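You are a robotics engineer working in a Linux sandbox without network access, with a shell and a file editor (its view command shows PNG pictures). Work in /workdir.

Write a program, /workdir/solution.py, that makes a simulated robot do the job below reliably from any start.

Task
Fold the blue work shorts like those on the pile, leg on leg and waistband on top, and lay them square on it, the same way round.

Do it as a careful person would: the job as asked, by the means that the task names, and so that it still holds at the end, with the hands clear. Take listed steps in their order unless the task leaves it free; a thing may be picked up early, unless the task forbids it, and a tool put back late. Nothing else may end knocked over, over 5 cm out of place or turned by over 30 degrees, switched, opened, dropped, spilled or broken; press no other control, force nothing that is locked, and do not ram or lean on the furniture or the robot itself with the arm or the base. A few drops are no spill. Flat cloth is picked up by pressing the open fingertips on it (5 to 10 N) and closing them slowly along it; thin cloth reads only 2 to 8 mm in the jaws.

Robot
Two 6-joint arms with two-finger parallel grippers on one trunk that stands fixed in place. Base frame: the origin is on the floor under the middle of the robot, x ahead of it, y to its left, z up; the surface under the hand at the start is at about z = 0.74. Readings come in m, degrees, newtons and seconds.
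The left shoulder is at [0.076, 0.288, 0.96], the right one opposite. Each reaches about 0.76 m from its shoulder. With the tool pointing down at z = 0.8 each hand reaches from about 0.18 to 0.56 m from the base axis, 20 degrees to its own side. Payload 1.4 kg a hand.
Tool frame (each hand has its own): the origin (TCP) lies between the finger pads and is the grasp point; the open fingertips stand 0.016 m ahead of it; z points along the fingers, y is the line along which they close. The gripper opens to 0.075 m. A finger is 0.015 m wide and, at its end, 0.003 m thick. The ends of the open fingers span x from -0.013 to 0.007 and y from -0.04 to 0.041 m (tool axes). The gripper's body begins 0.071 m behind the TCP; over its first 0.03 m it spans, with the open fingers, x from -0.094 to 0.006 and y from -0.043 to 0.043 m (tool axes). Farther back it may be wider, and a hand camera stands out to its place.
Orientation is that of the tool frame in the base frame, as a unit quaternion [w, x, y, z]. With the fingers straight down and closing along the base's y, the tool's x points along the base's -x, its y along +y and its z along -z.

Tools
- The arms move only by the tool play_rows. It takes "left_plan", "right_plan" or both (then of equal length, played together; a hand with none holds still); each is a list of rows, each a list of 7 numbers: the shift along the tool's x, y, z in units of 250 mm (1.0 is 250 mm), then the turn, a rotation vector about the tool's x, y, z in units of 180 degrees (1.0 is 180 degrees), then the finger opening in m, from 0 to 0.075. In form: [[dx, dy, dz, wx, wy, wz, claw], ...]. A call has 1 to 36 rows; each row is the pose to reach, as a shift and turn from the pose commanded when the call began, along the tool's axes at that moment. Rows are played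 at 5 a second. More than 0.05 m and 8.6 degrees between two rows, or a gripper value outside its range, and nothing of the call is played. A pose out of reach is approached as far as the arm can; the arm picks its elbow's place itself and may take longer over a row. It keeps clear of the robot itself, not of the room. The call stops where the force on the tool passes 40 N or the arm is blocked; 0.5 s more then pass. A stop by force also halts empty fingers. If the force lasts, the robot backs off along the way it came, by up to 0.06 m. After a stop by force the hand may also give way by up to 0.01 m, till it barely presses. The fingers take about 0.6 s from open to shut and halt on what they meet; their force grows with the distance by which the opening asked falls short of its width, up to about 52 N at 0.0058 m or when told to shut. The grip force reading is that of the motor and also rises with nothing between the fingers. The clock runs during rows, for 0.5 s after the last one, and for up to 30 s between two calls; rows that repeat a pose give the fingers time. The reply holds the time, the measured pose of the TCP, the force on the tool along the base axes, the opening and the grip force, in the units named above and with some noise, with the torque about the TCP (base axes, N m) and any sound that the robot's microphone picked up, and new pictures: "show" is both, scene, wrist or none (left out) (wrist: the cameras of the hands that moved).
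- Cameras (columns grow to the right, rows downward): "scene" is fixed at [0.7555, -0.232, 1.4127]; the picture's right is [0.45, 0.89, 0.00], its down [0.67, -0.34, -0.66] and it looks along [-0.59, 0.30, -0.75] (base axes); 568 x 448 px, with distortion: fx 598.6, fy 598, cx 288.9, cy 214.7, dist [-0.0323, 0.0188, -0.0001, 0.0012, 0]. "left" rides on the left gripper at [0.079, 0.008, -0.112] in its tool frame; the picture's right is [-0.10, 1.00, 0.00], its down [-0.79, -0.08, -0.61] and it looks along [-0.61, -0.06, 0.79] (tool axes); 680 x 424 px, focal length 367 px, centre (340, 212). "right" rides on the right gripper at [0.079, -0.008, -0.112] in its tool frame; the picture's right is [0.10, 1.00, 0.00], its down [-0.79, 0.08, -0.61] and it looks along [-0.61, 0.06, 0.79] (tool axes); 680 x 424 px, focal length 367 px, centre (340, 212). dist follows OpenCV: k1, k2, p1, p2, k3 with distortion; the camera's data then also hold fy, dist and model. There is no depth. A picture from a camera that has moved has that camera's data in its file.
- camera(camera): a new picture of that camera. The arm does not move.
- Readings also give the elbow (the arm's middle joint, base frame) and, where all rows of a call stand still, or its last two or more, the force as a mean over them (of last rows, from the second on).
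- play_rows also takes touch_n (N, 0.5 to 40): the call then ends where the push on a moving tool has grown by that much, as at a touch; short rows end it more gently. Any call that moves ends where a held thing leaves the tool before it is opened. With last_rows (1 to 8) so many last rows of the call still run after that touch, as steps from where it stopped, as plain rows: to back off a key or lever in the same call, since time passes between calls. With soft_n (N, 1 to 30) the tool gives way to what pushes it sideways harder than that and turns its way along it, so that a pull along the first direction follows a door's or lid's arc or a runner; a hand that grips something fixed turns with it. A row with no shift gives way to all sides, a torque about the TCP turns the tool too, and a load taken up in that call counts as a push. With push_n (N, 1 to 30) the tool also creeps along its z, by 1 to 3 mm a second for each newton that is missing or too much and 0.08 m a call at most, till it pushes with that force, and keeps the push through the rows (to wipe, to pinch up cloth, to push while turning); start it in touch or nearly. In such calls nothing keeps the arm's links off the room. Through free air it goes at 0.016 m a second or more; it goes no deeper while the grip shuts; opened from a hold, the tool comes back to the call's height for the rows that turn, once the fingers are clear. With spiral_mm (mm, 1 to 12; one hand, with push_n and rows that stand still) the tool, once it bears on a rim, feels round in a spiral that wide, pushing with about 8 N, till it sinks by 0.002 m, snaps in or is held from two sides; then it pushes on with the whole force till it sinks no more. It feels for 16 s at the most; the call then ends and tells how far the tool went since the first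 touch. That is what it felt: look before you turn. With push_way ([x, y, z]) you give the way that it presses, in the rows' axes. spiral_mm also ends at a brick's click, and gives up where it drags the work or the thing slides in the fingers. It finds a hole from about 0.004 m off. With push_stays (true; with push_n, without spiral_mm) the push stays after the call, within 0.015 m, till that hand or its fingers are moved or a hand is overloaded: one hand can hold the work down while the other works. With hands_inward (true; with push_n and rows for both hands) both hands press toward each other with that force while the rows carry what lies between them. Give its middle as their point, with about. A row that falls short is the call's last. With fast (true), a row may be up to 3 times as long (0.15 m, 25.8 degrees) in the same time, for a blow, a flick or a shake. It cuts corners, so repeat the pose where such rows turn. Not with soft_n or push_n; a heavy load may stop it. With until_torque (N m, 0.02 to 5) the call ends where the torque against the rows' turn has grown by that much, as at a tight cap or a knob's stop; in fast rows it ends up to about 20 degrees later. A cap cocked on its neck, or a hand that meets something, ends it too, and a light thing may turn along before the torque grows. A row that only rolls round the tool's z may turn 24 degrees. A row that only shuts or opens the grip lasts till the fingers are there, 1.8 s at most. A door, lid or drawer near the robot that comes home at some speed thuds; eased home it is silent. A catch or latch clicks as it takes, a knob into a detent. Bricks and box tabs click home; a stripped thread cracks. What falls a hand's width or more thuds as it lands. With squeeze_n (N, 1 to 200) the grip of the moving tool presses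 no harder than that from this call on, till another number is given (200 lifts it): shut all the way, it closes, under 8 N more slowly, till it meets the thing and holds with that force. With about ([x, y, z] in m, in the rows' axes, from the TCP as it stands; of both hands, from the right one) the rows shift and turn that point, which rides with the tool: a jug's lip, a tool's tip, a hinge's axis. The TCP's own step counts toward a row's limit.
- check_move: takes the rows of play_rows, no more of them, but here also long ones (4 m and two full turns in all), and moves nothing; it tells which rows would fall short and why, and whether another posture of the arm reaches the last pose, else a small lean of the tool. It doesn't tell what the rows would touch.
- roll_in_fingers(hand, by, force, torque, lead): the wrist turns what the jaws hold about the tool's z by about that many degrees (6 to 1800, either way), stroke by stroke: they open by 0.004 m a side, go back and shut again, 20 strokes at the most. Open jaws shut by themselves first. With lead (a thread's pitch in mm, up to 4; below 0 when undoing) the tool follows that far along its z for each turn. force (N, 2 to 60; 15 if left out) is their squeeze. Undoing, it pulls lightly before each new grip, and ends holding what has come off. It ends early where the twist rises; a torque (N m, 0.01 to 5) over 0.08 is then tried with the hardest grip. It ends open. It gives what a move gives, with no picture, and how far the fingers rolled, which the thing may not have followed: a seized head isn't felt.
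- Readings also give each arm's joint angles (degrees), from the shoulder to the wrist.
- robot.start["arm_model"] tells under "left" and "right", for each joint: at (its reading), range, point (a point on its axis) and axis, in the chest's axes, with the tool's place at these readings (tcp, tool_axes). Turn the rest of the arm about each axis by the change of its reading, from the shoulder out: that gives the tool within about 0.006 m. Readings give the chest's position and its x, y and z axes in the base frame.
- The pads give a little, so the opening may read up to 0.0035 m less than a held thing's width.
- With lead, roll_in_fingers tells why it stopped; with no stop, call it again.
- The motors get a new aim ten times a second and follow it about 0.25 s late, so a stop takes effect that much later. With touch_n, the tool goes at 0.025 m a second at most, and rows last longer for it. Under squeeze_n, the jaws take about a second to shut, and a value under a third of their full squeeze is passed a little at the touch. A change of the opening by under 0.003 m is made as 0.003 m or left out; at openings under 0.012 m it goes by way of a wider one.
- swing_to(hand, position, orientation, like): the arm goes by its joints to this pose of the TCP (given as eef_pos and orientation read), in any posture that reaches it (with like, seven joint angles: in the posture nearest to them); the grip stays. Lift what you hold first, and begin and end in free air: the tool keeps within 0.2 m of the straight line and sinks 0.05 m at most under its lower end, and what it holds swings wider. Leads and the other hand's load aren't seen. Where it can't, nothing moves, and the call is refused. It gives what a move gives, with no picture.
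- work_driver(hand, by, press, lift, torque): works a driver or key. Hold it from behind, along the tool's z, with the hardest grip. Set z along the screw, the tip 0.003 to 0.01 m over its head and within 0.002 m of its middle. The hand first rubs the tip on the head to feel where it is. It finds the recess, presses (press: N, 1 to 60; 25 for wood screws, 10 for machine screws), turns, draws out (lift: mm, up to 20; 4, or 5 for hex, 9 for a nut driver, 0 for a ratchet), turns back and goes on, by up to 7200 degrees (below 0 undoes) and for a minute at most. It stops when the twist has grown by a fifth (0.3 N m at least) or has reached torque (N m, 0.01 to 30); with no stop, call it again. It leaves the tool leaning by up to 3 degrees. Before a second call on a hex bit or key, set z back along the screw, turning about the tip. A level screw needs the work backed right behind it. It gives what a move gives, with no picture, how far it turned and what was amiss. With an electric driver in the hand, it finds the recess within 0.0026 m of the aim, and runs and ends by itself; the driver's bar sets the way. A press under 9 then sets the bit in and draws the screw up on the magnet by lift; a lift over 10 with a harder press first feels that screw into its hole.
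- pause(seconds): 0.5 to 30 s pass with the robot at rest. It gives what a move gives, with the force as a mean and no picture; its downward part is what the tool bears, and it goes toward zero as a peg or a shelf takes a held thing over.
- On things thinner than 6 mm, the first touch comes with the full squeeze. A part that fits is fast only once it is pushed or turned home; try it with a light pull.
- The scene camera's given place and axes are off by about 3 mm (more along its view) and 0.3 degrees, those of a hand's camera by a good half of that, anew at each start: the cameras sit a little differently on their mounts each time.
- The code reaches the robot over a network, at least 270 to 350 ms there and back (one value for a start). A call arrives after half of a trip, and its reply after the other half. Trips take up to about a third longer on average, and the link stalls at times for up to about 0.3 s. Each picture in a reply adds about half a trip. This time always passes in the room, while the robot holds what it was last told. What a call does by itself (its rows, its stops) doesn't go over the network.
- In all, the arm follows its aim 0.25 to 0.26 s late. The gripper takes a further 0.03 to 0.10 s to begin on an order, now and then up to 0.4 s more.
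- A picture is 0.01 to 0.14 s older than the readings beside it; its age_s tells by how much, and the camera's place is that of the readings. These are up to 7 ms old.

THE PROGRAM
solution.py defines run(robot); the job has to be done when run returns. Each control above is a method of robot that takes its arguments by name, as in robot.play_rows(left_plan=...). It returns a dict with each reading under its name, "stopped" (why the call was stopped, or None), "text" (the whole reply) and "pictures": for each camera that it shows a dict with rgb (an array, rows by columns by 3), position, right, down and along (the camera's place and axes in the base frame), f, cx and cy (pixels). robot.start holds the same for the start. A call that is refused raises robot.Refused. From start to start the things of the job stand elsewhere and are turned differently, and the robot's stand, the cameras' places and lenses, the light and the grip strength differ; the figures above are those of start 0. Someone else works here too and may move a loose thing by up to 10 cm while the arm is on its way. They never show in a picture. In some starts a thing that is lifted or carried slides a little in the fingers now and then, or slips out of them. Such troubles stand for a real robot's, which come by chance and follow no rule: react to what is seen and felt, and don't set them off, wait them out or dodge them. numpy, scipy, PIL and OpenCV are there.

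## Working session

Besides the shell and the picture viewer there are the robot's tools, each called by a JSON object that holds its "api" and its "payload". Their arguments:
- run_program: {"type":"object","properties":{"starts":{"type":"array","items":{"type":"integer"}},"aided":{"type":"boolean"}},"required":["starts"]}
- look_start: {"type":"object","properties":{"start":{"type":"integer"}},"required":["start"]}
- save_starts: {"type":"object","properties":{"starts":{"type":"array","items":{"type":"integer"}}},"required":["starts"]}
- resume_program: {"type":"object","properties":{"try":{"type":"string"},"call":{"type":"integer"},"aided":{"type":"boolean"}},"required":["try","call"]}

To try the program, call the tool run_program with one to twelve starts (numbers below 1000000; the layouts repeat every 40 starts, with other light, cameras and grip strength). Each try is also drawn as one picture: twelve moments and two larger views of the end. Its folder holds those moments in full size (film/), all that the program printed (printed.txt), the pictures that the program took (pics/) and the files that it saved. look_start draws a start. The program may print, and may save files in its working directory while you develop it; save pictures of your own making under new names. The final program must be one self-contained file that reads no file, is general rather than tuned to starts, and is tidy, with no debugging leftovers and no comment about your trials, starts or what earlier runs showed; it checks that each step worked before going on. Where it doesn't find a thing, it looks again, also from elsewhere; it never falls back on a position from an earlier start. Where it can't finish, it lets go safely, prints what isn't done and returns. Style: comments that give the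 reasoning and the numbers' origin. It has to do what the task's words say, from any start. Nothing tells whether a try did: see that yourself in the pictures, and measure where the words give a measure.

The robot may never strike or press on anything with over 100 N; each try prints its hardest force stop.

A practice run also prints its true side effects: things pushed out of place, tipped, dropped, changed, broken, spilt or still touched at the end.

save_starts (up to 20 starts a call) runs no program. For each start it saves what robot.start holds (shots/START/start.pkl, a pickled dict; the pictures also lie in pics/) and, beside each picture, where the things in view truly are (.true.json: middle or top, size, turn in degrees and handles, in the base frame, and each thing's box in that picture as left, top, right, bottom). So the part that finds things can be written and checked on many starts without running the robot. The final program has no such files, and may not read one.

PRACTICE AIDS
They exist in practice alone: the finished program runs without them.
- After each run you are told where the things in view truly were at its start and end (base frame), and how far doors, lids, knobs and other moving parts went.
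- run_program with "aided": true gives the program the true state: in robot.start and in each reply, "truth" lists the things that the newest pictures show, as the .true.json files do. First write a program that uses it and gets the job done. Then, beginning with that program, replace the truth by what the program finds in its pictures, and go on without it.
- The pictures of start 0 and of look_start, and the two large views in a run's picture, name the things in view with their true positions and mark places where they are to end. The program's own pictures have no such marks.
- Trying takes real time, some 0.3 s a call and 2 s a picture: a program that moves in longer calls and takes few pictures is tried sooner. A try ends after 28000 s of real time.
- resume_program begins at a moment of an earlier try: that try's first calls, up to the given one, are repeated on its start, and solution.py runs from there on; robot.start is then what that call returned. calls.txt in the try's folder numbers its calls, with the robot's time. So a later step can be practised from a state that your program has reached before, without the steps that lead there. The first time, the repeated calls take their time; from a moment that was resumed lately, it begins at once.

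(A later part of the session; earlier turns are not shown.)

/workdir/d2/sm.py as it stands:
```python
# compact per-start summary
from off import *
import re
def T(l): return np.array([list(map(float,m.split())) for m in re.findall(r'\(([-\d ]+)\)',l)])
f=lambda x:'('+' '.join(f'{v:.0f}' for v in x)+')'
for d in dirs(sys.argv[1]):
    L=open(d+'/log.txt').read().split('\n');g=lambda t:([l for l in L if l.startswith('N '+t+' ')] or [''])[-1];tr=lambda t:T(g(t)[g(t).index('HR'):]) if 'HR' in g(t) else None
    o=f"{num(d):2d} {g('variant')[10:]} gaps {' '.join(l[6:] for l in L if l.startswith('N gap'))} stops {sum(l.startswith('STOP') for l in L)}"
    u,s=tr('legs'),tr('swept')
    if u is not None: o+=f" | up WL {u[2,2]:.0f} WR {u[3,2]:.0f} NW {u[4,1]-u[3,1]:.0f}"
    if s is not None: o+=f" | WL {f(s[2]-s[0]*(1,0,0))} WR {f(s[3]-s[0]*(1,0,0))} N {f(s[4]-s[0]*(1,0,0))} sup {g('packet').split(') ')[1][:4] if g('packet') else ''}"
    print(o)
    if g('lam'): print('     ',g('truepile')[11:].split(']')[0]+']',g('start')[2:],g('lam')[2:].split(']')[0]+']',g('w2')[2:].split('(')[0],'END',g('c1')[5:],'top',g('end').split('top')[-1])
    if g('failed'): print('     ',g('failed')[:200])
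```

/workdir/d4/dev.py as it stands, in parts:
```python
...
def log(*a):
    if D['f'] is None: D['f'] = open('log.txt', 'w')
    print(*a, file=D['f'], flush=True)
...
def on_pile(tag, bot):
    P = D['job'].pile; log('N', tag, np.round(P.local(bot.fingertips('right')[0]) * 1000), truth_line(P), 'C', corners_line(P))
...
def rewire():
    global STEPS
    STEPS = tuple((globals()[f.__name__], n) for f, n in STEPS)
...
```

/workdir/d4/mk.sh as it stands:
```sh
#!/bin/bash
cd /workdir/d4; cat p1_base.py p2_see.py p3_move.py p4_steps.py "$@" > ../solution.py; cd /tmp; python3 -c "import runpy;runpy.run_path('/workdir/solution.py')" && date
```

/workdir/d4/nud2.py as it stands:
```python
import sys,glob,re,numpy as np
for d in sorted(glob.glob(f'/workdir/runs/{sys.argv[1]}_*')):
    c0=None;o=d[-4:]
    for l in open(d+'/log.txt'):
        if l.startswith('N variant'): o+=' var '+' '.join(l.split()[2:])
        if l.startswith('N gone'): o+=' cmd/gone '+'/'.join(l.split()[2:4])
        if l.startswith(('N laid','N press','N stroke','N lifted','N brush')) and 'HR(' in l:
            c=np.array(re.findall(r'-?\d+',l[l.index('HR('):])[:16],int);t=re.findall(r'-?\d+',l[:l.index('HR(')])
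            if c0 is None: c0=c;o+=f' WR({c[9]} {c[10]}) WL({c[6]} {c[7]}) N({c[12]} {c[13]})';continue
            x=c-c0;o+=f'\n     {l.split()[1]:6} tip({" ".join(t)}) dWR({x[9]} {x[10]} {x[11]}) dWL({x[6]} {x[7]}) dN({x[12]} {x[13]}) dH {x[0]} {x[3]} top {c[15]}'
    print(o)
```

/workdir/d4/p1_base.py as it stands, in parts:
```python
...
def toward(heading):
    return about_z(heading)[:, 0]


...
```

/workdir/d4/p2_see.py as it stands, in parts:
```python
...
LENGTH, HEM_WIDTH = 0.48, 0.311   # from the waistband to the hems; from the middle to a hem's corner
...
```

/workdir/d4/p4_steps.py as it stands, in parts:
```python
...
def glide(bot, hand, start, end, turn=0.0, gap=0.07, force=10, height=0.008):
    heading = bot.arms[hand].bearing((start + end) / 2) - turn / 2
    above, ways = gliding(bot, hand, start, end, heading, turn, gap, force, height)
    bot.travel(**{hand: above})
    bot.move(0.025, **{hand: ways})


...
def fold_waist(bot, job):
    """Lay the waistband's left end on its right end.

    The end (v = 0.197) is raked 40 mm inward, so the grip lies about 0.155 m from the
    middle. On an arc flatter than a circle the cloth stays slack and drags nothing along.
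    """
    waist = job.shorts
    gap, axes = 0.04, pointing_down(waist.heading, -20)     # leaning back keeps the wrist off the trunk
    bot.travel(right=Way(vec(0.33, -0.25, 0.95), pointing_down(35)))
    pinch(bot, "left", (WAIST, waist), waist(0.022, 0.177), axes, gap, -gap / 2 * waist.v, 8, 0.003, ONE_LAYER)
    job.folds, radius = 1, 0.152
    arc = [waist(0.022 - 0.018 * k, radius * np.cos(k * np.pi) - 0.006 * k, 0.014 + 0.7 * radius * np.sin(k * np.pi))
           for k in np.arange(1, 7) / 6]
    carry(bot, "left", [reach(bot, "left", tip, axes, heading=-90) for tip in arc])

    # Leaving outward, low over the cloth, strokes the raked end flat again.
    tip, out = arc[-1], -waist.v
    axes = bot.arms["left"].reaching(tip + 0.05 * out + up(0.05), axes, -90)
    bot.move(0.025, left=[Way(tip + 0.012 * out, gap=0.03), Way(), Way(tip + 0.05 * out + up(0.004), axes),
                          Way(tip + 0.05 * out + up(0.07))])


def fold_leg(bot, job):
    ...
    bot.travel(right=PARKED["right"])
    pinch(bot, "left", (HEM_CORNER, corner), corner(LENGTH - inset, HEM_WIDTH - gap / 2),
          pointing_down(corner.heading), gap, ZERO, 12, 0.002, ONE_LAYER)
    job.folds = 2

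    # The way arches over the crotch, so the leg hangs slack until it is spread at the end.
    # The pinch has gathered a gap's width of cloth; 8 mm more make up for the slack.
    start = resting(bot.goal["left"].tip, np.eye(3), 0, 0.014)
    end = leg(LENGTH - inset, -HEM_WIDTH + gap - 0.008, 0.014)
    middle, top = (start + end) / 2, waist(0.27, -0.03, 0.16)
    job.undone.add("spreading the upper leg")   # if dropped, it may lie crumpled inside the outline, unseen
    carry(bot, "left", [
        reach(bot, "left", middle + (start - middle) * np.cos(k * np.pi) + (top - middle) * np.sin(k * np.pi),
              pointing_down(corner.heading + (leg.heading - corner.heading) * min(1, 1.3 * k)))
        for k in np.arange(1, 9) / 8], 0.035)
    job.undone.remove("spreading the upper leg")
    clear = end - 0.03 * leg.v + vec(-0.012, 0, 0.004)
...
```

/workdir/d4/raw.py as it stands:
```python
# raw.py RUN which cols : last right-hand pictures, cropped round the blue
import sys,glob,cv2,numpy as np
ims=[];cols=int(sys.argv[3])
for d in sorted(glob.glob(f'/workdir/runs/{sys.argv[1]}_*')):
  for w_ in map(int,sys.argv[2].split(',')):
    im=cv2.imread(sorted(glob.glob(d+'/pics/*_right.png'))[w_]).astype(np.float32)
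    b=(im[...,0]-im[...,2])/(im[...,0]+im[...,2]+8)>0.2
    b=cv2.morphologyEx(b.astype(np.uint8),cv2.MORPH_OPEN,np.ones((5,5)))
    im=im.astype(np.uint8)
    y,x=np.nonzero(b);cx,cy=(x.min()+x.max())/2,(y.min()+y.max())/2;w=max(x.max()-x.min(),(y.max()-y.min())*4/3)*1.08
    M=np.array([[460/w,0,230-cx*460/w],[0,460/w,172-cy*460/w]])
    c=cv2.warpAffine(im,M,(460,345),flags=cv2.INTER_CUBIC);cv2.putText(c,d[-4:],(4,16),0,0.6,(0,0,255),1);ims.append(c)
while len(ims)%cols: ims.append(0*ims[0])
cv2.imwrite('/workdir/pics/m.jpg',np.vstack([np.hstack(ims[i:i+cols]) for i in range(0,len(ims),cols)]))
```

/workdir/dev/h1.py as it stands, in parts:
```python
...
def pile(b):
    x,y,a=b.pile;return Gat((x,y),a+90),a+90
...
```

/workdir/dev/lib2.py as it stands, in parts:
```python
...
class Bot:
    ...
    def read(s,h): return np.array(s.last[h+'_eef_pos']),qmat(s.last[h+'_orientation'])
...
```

{"api": "run_program", "payload": {"starts": [1046,1051,1052,1059,1065,1066,1072,1075,1076], "aided": true}}

```text
start 1046: the program ran to its end; ended at 224 s after 67 calls; force stops 0; side effects: none; picture: runs/041_start1046/film.png
truly, at the start (base frame, m): blue work shorts middle [0.426, 0.0, 0.743], its own corners (two of the hem, then the upper outer ends) [[0.685, -0.3, 0.746], [0.641, 0.333, 0.746], [0.171, 0.181, 0.747], [0.199, -0.211, 0.751]], the middle of its top edge [0.185, -0.017, 0.742], 100% lying open; folded blue shorts middle [0.388, -0.521, 0.764], turned -95.0 degrees; folded blue shorts middle [0.369, -0.514, 0.748], turned -98.0 degrees
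truly, at the end (base frame, m): blue work shorts middle [0.372, -0.497, 0.781], its own corners (two of the hem, then the upper outer ends) [[0.428, -0.681, 0.774], [0.42, -0.681, 0.79], [0.527, -0.533, 0.781], [0.515, -0.551, 0.795]], the middle of its top edge [0.522, -0.362, 0.793], 31% lying open; folded blue shorts middle [0.388, -0.521, 0.764], turned -95.0 degrees; folded blue shorts middle [0.369, -0.514, 0.748], turned -98.0 degrees
The shorts are folded and lie square on the pile.

start 1051: the program ran to its end; ended at 214 s after 67 calls; force stops 0; side effects: none; picture: runs/041_start1051/film.png
truly, at the start (base frame, m): blue work shorts middle [0.426, 0.05, 0.743], its own corners (two of the hem, then the upper outer ends) [[0.685, -0.25, 0.746], [0.641, 0.383, 0.746], [0.171, 0.231, 0.747], [0.199, -0.161, 0.751]], the middle of its top edge [0.185, 0.033, 0.742], 100% lying open; folded blue shorts middle [0.333, -0.494, 0.764], turned -89.0 degrees; folded blue shorts middle [0.313, -0.497, 0.748], turned -92.0 degrees
truly, at the end (base frame, m): blue work shorts middle [0.312, -0.475, 0.781], its own corners (two of the hem, then the upper outer ends) [[0.402, -0.647, 0.773], [0.395, -0.65, 0.79], [0.467, -0.499, 0.775], [0.453, -0.516, 0.787]], the middle of its top edge [0.441, -0.332, 0.795], 30% lying open; folded blue shorts middle [0.332, -0.494, 0.764], turned -89.0 degrees; folded blue shorts middle [0.313, -0.497, 0.748], turned -92.0 degrees
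The shorts are folded and lie square on the pile.

start 1052: the program ran to its end; ended at 216 s after 67 calls; force stops 0; side effects: none; picture: runs/041_start1052/film.png
truly, at the start (base frame, m): blue work shorts middle [0.426, 0.05, 0.743], its own corners (two of the hem, then the upper outer ends) [[0.685, -0.25, 0.746], [0.641, 0.383, 0.746], [0.171, 0.231, 0.747], [0.199, -0.161, 0.751]], the middle of its top edge [0.185, 0.033, 0.742], 100% lying open; folded blue shorts middle [0.393, -0.484, 0.764], turned -71.0 degrees; folded blue shorts middle [0.37, -0.479, 0.748], turned -74.0 degrees
truly, at the end (base frame, m): blue work shorts middle [0.372, -0.47, 0.782], its own corners (two of the hem, then the upper outer ends) [[0.504, -0.609, 0.775], [0.496, -0.607, 0.793], [0.531, -0.457, 0.773], [0.523, -0.472, 0.794]], the middle of its top edge [0.461, -0.296, 0.796], 31% lying open; folded blue shorts middle [0.393, -0.484, 0.764], turned -71.0 degrees; folded blue shorts middle [0.37, -0.479, 0.748], turned -74.0 degrees
The shorts are folded and lie square on the pile.

start 1059: the program ran to its end; ended at 233 s after 70 calls; force stops 0; side effects: none; picture: runs/041_start1059/film.png
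truly, at the start (base frame, m): blue work shorts middle [0.476, -0.1, 0.743], its own corners (two of the hem, then the upper outer ends) [[0.735, -0.4, 0.746], [0.691, 0.233, 0.746], [0.221, 0.081, 0.747], [0.249, -0.311, 0.751]], the middle of its top edge [0.235, -0.117, 0.742], 100% lying open
truly, at the end (base frame, m): blue work shorts middle [0.463, -0.604, 0.782], its own corners (two of the hem, then the upper outer ends) [[0.479, -0.794, 0.772], [0.46, -0.794, 0.779], [0.6, -0.68, 0.775], [0.572, -0.711, 0.78]], the middle of its top edge [0.64, -0.535, 0.798], 31% lying open; folded blue shorts middle [0.466, -0.62, 0.764], turned -109.0 degrees; folded blue shorts middle [0.458, -0.604, 0.748], turned -112.0 degrees
The shorts are folded and lie square on the pile.

start 1065: the program ran to its end; ended at 222 s after 67 calls; force stops 0; side effects: none; picture: runs/041_start1065/film.png
truly, at the start (base frame, m): blue work shorts middle [0.426, 0.0, 0.743], its own corners (two of the hem, then the upper outer ends) [[0.685, -0.3, 0.746], [0.641, 0.333, 0.746], [0.171, 0.181, 0.747], [0.199, -0.211, 0.751]], the middle of its top edge [0.185, -0.017, 0.742], 100% lying open; folded blue shorts middle [0.449, -0.497, 0.748], turned -114.0 degrees; folded blue shorts middle [0.454, -0.515, 0.764], turned -112.0 degrees
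truly, at the end (base frame, m): blue work shorts middle [0.448, -0.492, 0.781], its own corners (two of the hem, then the upper outer ends) [[0.447, -0.682, 0.775], [0.431, -0.678, 0.789], [0.581, -0.58, 0.778], [0.563, -0.6, 0.789]], the middle of its top edge [0.632, -0.423, 0.798], 31% lying open; folded blue shorts middle [0.454, -0.515, 0.764], turned -112.0 degrees; folded blue shorts middle [0.449, -0.497, 0.748], turned -114.0 degrees
The shorts are folded and lie square on the pile.

start 1066: the program ran to its end; ended at 222 s after 67 calls; force stops 0; side effects: none; picture: runs/041_start1066/film.png
truly, at the start (base frame, m): blue work shorts middle [0.426, 0.0, 0.743], its own corners (two of the hem, then the upper outer ends) [[0.685, -0.3, 0.746], [0.641, 0.333, 0.746], [0.171, 0.181, 0.747], [0.199, -0.211, 0.751]], the middle of its top edge [0.185, -0.017, 0.742], 100% lying open; folded blue shorts middle [0.401, -0.494, 0.764], turned -97.0 degrees; folded blue shorts middle [0.383, -0.486, 0.748], turned -99.0 degrees
truly, at the end (base frame, m): blue work shorts middle [0.393, -0.48, 0.782], its own corners (two of the hem, then the upper outer ends) [[0.461, -0.662, 0.767], [0.446, -0.656, 0.794], [0.539, -0.527, 0.773], [0.522, -0.557, 0.782]], the middle of its top edge [0.545, -0.372, 0.797], 31% lying open; folded blue shorts middle [0.401, -0.494, 0.764], turned -97.0 degrees; folded blue shorts middle [0.383, -0.486, 0.748], turned -99.0 degrees
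The shorts are folded and lie square on the pile.

start 1072: the program ran to its end; ended at 234 s after 73 calls; force stops 0; side effects: none; picture: runs/041_start1072/film.png
truly, at the start (base frame, m): blue work shorts middle [0.426, 0.1, 0.743], its own corners (two of the hem, then the upper outer ends) [[0.685, -0.2, 0.746], [0.641, 0.433, 0.746], [0.171, 0.281, 0.747], [0.199, -0.111, 0.751]], the middle of its top edge [0.185, 0.083, 0.742], 100% lying open; folded blue shorts middle [0.403, -0.397, 0.764], turned -91.0 degrees; folded blue shorts middle [0.383, -0.397, 0.748], turned -94.0 degrees
truly, at the end (base frame, m): blue work shorts middle [0.388, -0.369, 0.781], its own corners (two of the hem, then the upper outer ends) [[0.47, -0.541, 0.775], [0.452, -0.55, 0.787], [0.545, -0.405, 0.773], [0.534, -0.417, 0.789]], the middle of its top edge [0.527, -0.229, 0.791], 31% lying open; folded blue shorts middle [0.403, -0.397, 0.764], turned -91.0 degrees; folded blue shorts middle [0.383, -0.397, 0.748], turned -94.0 degrees
The shorts are folded and lie square on the pile.

start 1075: the program ran to its end; ended at 234 s after 69 calls; force stops 0; side effects: none; picture: runs/041_start1075/film.png
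truly, at the start (base frame, m): blue work shorts middle [0.476, -0.1, 0.743], its own corners (two of the hem, then the upper outer ends) [[0.735, -0.4, 0.746], [0.691, 0.233, 0.746], [0.221, 0.081, 0.747], [0.249, -0.311, 0.751]], the middle of its top edge [0.235, -0.117, 0.742], 100% lying open
truly, at the end (base frame, m): blue work shorts middle [0.405, -0.62, 0.782], its own corners (two of the hem, then the upper outer ends) [[0.509, -0.777, 0.773], [0.491, -0.786, 0.788], [0.555, -0.645, 0.773], [0.549, -0.664, 0.794]], the middle of its top edge [0.534, -0.474, 0.793], 30% lying open; folded blue shorts middle [0.413, -0.632, 0.764], turned -81.0 degrees; folded blue shorts middle [0.396, -0.631, 0.748], turned -83.0 degrees
The shorts are folded and lie square on the pile.

start 1076: the program ran to its end; ended at 227 s after 69 calls; force stops 0; side effects: none; picture: runs/041_start1076/film.png
truly, at the start (base frame, m): blue work shorts middle [0.476, -0.1, 0.743], its own corners (two of the hem, then the upper outer ends) [[0.735, -0.4, 0.746], [0.691, 0.233, 0.746], [0.221, 0.081, 0.747], [0.249, -0.311, 0.751]], the middle of its top edge [0.235, -0.117, 0.742], 100% lying open
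truly, at the end (base frame, m): blue work shorts middle [0.431, -0.607, 0.781], its own corners (two of the hem, then the upper outer ends) [[0.545, -0.767, 0.774], [0.516, -0.771, 0.788], [0.59, -0.607, 0.773], [0.581, -0.65, 0.781]], the middle of its top edge [0.552, -0.467, 0.798], 32% lying open; folded blue shorts middle [0.43, -0.628, 0.748], turned -82.0 degrees
The shorts are folded and lie square on the pile.
```

```bash
cd /workdir/d4; python3 nud2.py 041; for d in ../runs/041_*; do grep -E "^N (laid|brush)" $d/log.txt | sed 's/.* C //' | tr '\n' '>' ; echo; done; python3 raw.py 041 -2 3
```

```text
1046 WR(249 -177) WL(265 -153) N(248 7) var 0.048
     brush  tip(236 -137 97) dWR(13 11 0) dWL(7 6) dN(3 16) dH 0 0 top 63
1051 WR(236 -181) WL(254 -162) N(240 0) var 0.032
     brush  tip(221 -142 97) dWR(13 9 -1) dWL(9 7) dN(2 13) dH 0 0 top 63
1052 WR(250 -191) WL(270 -171) N(257 -7) var 0.032
     brush  tip(220 -142 94) dWR(10 9 4) dWL(3 1) dN(1 12) dH 0 0 top 65
1059 WR(251 -204) WL(275 -162) N(264 -17) var 0.032
     brush  tip(223 -143 99) dWR(11 6 0) dWL(3 2) dN(4 7) dH 0 0 top 64
1065 WR(249 -195) WL(270 -165) N(259 -9) var 0.04
     brush  tip(231 -142 96) dWR(17 10 7) dWL(5 5) dN(4 13) dH 0 0 top 65
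1066 WR(245 -207) WL(264 -175) N(260 -24) var 0.04
     brush  tip(229 -139 95) dWR(10 5 0) dWL(5 4) dN(3 8) dH 0 0 top 65
1072 WR(245 -183) WL(265 -165) N(249 0) var 0.048
     brush  tip(238 -137 94) dWR(17 12 0) dWL(8 6) dN(4 17) dH 0 1 top 65
1075 WR(241 -211) WL(264 -184) N(268 -28) var 0.048
     brush  tip(238 -138 105) dWR(15 10 11) dWL(1 1) dN(4 17) dH 0 0 top 63
1076 WR(250 -203) WL(278 -156) N(264 -20) var 0.032
     brush  tip(221 -143 96) dWR(13 7 0) dWL(1 1) dN(3 9) dH 0 0 top 63
(187 -304 34) (253 13 44) (-3 8 34) (-6 -271 48)>(187 -304 34) (252 24 43) (-3 7 37) (11 -282 46)>
(-11 -269 50) (195 -301 33) (243 10 44) (-9 7 43)>(-2 -271 44) (195 -301 33) (242 18 46) (-6 7 47)>
(1 -276 57) (199 -305 35) (260 -0 44) (-1 4 35)>(6 -277 49) (199 -305 35) (259 9 46) (-1 3 37)>
(202 -307 32) (268 -0 52) (6 2 42) (-4 -276 54)>(202 -307 32) (269 5 46) (8 1 45) (4 -277 46)>
(190 -305 35) (263 4 51) (-1 7 38) (-5 -273 48)>(190 -305 35) (263 11 51) (0 6 45) (16 -286 34)>
(202 -311 27) (264 -9 49) (16 4 48) (-6 -275 50)>(202 -311 27) (265 -4 43) (18 3 51) (3 -278 43)>
(-5 -266 54) (199 -295 35) (253 6 44) (-5 9 36)>(6 -269 50) (199 -295 35) (254 18 41) (-5 8 40)>
(-13 -268 41) (199 -306 33) (272 -17 47) (13 9 36)>(-0 -271 41) (199 -306 33) (274 -6 45) (12 9 39)>
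(-5 -276 49) (207 -305 34) (270 3 47) (14 12 40)>(5 -275 57) (207 -305 34) (271 6 41) (14 12 41)>
```

View /workdir/pics/m.jpg

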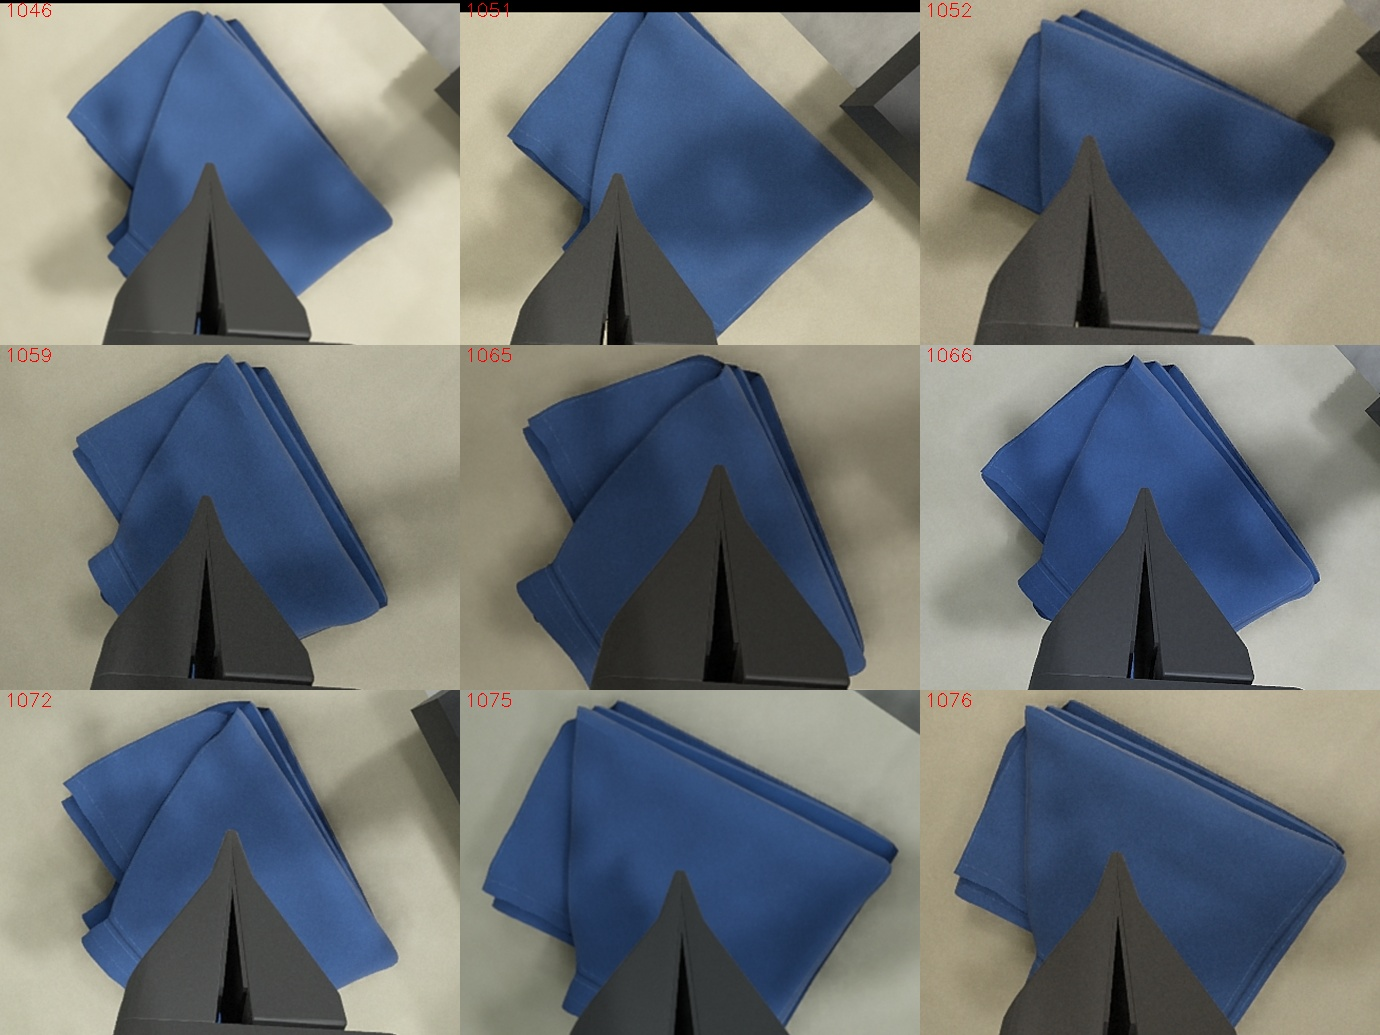

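```bash
cd /workdir/d4; cat x3.py; echo -------; cat x4.py; echo ------; cat fin.py; cat raw.py
```

```text
_run = run
def run(robot):
    global CORNER_START, CORNER_VIA
    V = 'efg'[int(robot.start['pictures']['scene']['position'][0] * 1e4) % 3]; log('N variant', V)
    CORNER_START, CORNER_VIA = dict(e=((0.21, 0.07, 33), (0.27, -0.11)), f=((0.21, 0.07, 33), (0.28, -0.1)), g=((0.22, 0.07, 25), (0.27, -0.1)))[V]
    _run(robot)
-------
def pat(r, bot, job):
    pair = job.pair
    note('pat0', pair)
    if D['V'][1] == 'p':
        axes = bot.arms['left'].reaching(pair(0.245, -0.13, 0.08), pointing_down(pair.heading), pair.heading)
        ways = [Way(resting(pair(0.24, -0.13), axes, 0.075, z), axes, 0.075) for z in (0.08, 0.008)]
        bot.travel(left=ways[0])
        bot.move(0.02, left=[ways[1], Way(force=up(-3)), Way(), Way(force=ZERO), ways[0]])
    else:
        axes = lean(20, pair.heading) @ pointing_down(pair.heading - 90)
        ways = [reach(bot, "left", pair(u, v, z), axes, 0.0, pair.heading) for u, v, z in ((0.2, -0.14, 0.08), (0.2, -0.14, 0.018), (0.29, -0.16, 0.012), (0.29, -0.16, 0.08))]
        bot.travel(left=ways[0]); bot.move(0.02, left=ways[1:])
    views = look_from_both_sides(bot, job.pair(*MIDDLE))
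    job.pair = expect("the folded pair", views, PAIR_WITHOUT_BAND, job.pair)
    note('pat1', job.pair)
wrap('unroll_band', after=pat); rewire()
_run = run
def run(robot):
    global STROKE
    k = int(robot.start['pictures']['scene']['position'][0] * 1e4); V = D['V'] = 'AB'[k % 2] + 'ps'[k // 2 % 2]; log('N variant', V)
    if V[0] == 'B': STROKE = ((0.06, 0.1), (0.07, 0.021), (0.17, 0.021), (0.28, 0.024), (0.28, 0.09))
    _run(robot)
------
# fin.py RUN starts cols which res : last right-hand pictures of a tidy-build run, rectified at the pile's top (camera places uncorrected)
from off import *
ims=[];res=float(sys.argv[5])
for d in dirs(sys.argv[1],sys.argv[2]):
    for w in map(int,sys.argv[4].split(',')):
        f=sorted(glob.glob(d+'/pics/*_right.png'))[w];p=json.load(open(f[:-3]+'json'));p['rgb']=cv2.imread(f)[:,:,::-1].copy();v=View(p)
        c=v._hit(v.border@v.axes,0.04);m=np.median(c,0);c=c[np.linalg.norm(c-m,axis=1)<0.28];m=(c.min(0)+c.max(0))/2
        ims.append(label(ortho([v],[p['rgb']],m[0]+vec(-.2,.2),m[1]+vec(-.21,.21),res,0.045),f'{num(d)}'))
grid(ims,int(sys.argv[3]))
# raw.py RUN which cols : last right-hand pictures, cropped round the blue
import sys,glob,cv2,numpy as np
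ims=[];cols=int(sys.argv[3])
for d in sorted(glob.glob(f'/workdir/runs/{sys.argv[1]}_*')):
  for w_ in map(int,sys.argv[2].split(',')):
    im=cv2.imread(sorted(glob.glob(d+'/pics/*_right.png'))[w_]).astype(np.float32)
    b=(im[...,0]-im[...,2])/(im[...,0]+im[...,2]+8)>0.2
    b=cv2.morphologyEx(b.astype(np.uint8),cv2.MORPH_OPEN,np.ones((5,5)))
    im=im.astype(np.uint8)
    y,x=np.nonzero(b);cx,cy=(x.min()+x.max())/2,(y.min()+y.max())/2;w=max(x.max()-x.min(),(y.max()-y.min())*4/3)*1.08
    M=np.array([[460/w,0,230-cx*460/w],[0,460/w,172-cy*460/w]])
    c=cv2.warpAffine(im,M,(460,345),flags=cv2.INTER_CUBIC);cv2.putText(c,d[-4:],(4,16),0,0.6,(0,0,255),1);ims.append(c)
while len(ims)%cols: ims.append(0*ims[0])
cv2.imwrite('/workdir/pics/m.jpg',np.vstack([np.hstack(ims[i:i+cols]) for i in range(0,len(ims),cols)]))
```

```bash
cd /workdir/d4; ls ../runs/034_*/ -d; ls ../runs/034_start*/ | grep pkl | sort | uniq -c | sort -k2 | head -50; cat sm.py | head -30
```

```text
../runs/034_start1018/
../runs/034_start1019/
../runs/034_start1025/
../runs/034_start115/
../runs/034_start12/
../runs/034_start154/
../runs/034_start75/
../runs/034_start92/
      8 s000_init_l.pkl
      8 s001_init_r.pkl
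      8 s002_init_s.pkl
      8 s003_survey_l.pkl
      8 s004_survey_r.pkl
      8 s005_survey_l.pkl
      8 s006_survey_r.pkl
      8 s007_survey_l.pkl
      8 s008_survey_r.pkl
      8 s009_slidetolefthand_l.pkl
      8 s010_slidetolefthand_r.pkl
      8 s011_slidetolefthand_l.pkl
      8 s012_slidetolefthand_r.pkl
      8 s013_foldwaist_l.pkl
      8 s014_foldleg_l.pkl
      8 s015_foldleg_r.pkl
      8 s016_foldleg_l.pkl
      8 s017_foldleg_l.pkl
      8 s018_foldleg_r.pkl
      8 s019_foldband_l.pkl
      8 s020_foldband_r.pkl
      8 s021_foldband_l.pkl
      8 s022_foldband_r.pkl
      8 s023_unrollband_l.pkl
      8 s024_unrollband_r.pkl
      8 s025_unrollband_l.pkl
      8 s026_unrollband_r.pkl
      7 s027_lineup_r.pkl
      1 s027_unrollband_l.pkl
      7 s028_lineup_r.pkl
      1 s028_unrollband_r.pkl
      8 s029_lineup_r.pkl
      8 s030_lineup_r.pkl
      4 s031_lineup_r.pkl
      4 s031_pullontopile_r.pkl
      4 s032_checkresult_r.pkl
      4 s032_lineup_r.pkl
      4 s033_checkresult_r.pkl
      4 s033_pullontopile_r.pkl
      4 s034_checkresult_r.pkl
      4 s035_checkresult_r.pkl
# compact per-start summary: sm.py RUN [p][d][e]
import sys,re,glob,numpy as np
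def T(l): return np.array([list(map(float,m.split())) for m in re.findall(r'\(([-\d ]+)\)',l[l.index('HR'):] if 'HR' in l else l)])
f=lambda x:'('+' '.join(f'{v:.0f}' for v in x)+')'
W=sys.argv[2] if len(sys.argv)>2 else 'pe'
for d in sorted(glob.glob(f'/workdir/runs/{sys.argv[1]}_*'),key=lambda d:int(d.split('start')[1])):
    L=open(d+'/log.txt').read().split('\n');G=lambda t:[l for l in L if l.startswith('N '+t+' ')];g=lambda t:(G(t) or [''])[-1]
    o=f"{d.split('start')[1]} {g('variant')[10:]}"
    if 'g' in W: o+=f" gaps {' '.join(l[6:] for l in G('gap'))} stops {sum(l.startswith('STOP') for l in L)}"
    if 'p' in W:
        for l in G('ploughed'):
            if 'HR' in l: s=T(l);o+=' |'+''.join(f(s[i]) for i in (2,3,4))
        l=g('BODY.unroll_band')
        if 'HR' in l: s=T(l);o+=' hem'+f(s[0])+f(s[1])+f' N{s[4,0]:.0f}'
    if 'd' in W:
        o+=' '+g('start')[8:].split('(')[0]
        for l in G('drag'):
            if 'HR' in l: s=T(l);o+=' |'+f(np.array(l.split('[')[1].split(']')[0].split(),float))+f(s[0])+f(s[1])
    if 'e' in W and 'HR' in g('end'):
        s=T(g('end'));c=T(g('c1'));p=np.array(g('truepile').split('[')[1].split(']')[0].split(),float)
        o+=f" END over n{-c[:,0].min():.0f} f{c[:,0].max()-262:.0f} r{-302-c[:,1].min():.0f} l{c[:,1].max():.0f} HR{f(s[0])} HL{f(s[1])} W{f(s[2])}{f(s[3])} N{f(s[4])} top{g('end').split('top')[-1]} pile{f(p)}"
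    if 't' in W: o+=' '+g('start')[8:].split('(')[0]+' | '.join(l[11:].split('HR')[0].replace('true','t') for l in G('top'))
    print(' '.join(o.split()))
    for l in G('failed')+G('said'): print('     ',l[:200])
```

```bash
cd /workdir/d4; python3 raw.py 034 -2,-1 4; for d in ../runs/034_*; do echo ${d##*start} $(grep -E "^N (HALF.fold_band|PAIR.line_up|end)" $d/log.txt | sed 's/.*WL/WL/' | tr '\n' '|'); done
```

```text
1018 WL(16 -183 30) WR(1 -201 9) N(3 -6 7) top 30|WL(263 -169 2) WR(254 -186 17) N(257 -6 30) top 34|WL(258 -149 34) WR(244 -178 41) N(242 3 61) top 64|
1019 WL(29 -196 27) WR(1 -203 9) N(3 -12 12) top 31|WL(262 -159 2) WR(263 -171 21) N(254 16 24) top 36|WL(266 -186 35) WR(256 -207 42) N(278 -23 59) top 64|
1025 WL(19 -183 20) WR(-0 -200 8) N(3 -6 7) top 27|WL(261 -158 7) WR(254 -182 17) N(251 -2 30) top 32|WL(263 -180 40) WR(248 -210 41) N(266 -31 63) top 63|
115 WL(26 -191 27) WR(-1 -196 8) N(4 -8 15) top 28|WL(262 -175 3) WR(267 -182 26) N(265 0 23) top 36|WL(260 -175 35) WR(253 -193 45) N(266 -10 59) top 61|
12 WL(21 -190 29) WR(-1 -197 8) N(2 -7 12) top 29|WL(267 -167 3) WR(250 -181 27) N(257 3 26) top 51|WL(265 -163 35) WR(243 -189 42) N(253 -9 61) top 78|
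154 WL(17 -191 28) WR(-1 -194 8) N(2 -6 14) top 28|WL(259 -170 3) WR(251 -172 25) N(252 3 26) top 35|WL(256 -184 35) WR(242 -193 52) N(256 -17 61) top 64|
75 WL(21 -187 28) WR(-0 -199 9) N(4 -7 10) top 28|WL(267 -165 3) WR(254 -178 27) N(255 4 27) top 44|WL(264 -183 35) WR(246 -203 50) N(265 -22 60) top 73|
92 WL(21 -188 28) WR(1 -196 8) N(2 -6 12) top 30|WL(270 -173 3) WR(256 -188 17) N(261 -3 27) top 34|WL(265 -162 35) WR(244 -189 41) N(249 -4 62) top 63|
```

View /workdir/pics/m.jpg

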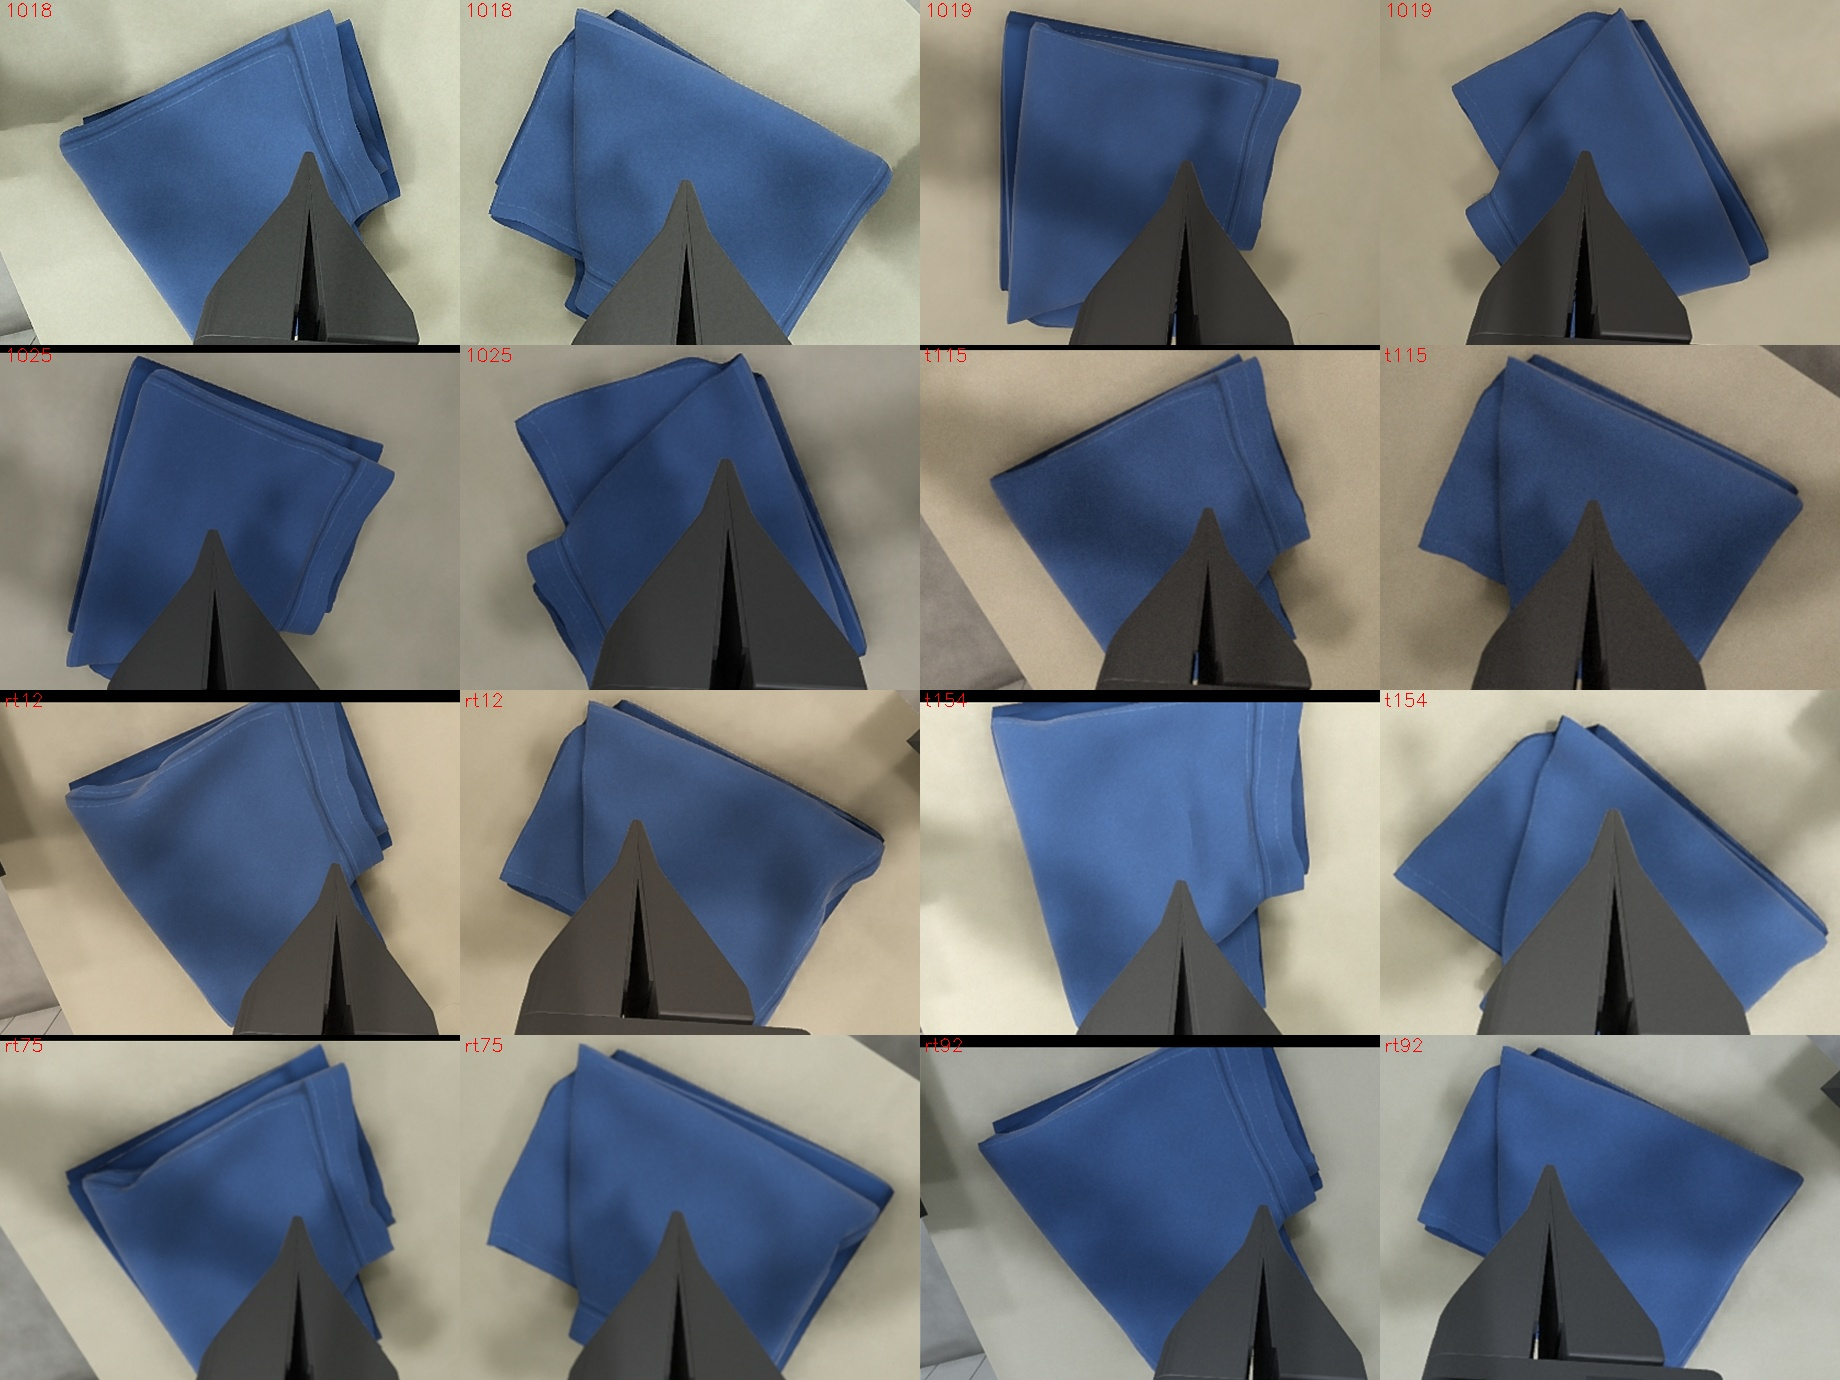

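```bash
cd /workdir/d4; python3 - <<'EOF'
s=open('p4_steps.py').read()
s=s.replace("""    arc = [waist(0.022 - 0.018 * k, radius * np.cos(k * np.pi) - 0.006 * k, 0.014 + 0.7 * radius * np.sin(k * np.pi))
""","""    arc = [waist(0.022 - (0.018 - X[0]) * k, radius * np.cos(k * np.pi) - (0.006 - X[1]) * k, 0.014 + 0.7 * radius * np.sin(k * np.pi))
""")
s=s.replace("end = leg(LENGTH - inset, -HEM_WIDTH + gap - 0.008, 0.014)","end = leg(LENGTH - inset + X[2], -HEM_WIDTH + gap - 0.008 + X[3], 0.014)")
s+="\nX = [0, 0, 0, 0]\n"
open('p4_steps.py','w').write(s)
EOF
cat > x7.py <<'EOF'
def smooth_top(bot, job):
    on_pile('laid', bot)
    start = job.pile(0.195, -0.155)
    glide(bot, "right", start, start + 0.03 * toward(job.pile.heading + 10), gap=0.0, force=4, height=0.039)
rewire()
_run = run
def run(robot):
    k = int(robot.start['pictures']['scene']['position'][0] * 1e4) % 2
    X[:] = ((0.007, -0.012, 0.012, 0.005), (0.01, -0.017, 0.017, 0.007))[k]; log('N variant', 'AB'[k])
    _run(robot)
EOF
./mk.sh dev.py x7.py; python3 dry.py 19 2>&1 | tail -3
```

```text
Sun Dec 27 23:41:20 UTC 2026
start 19
The shorts are folded and lie square on the pile.
  clock 212 0
```

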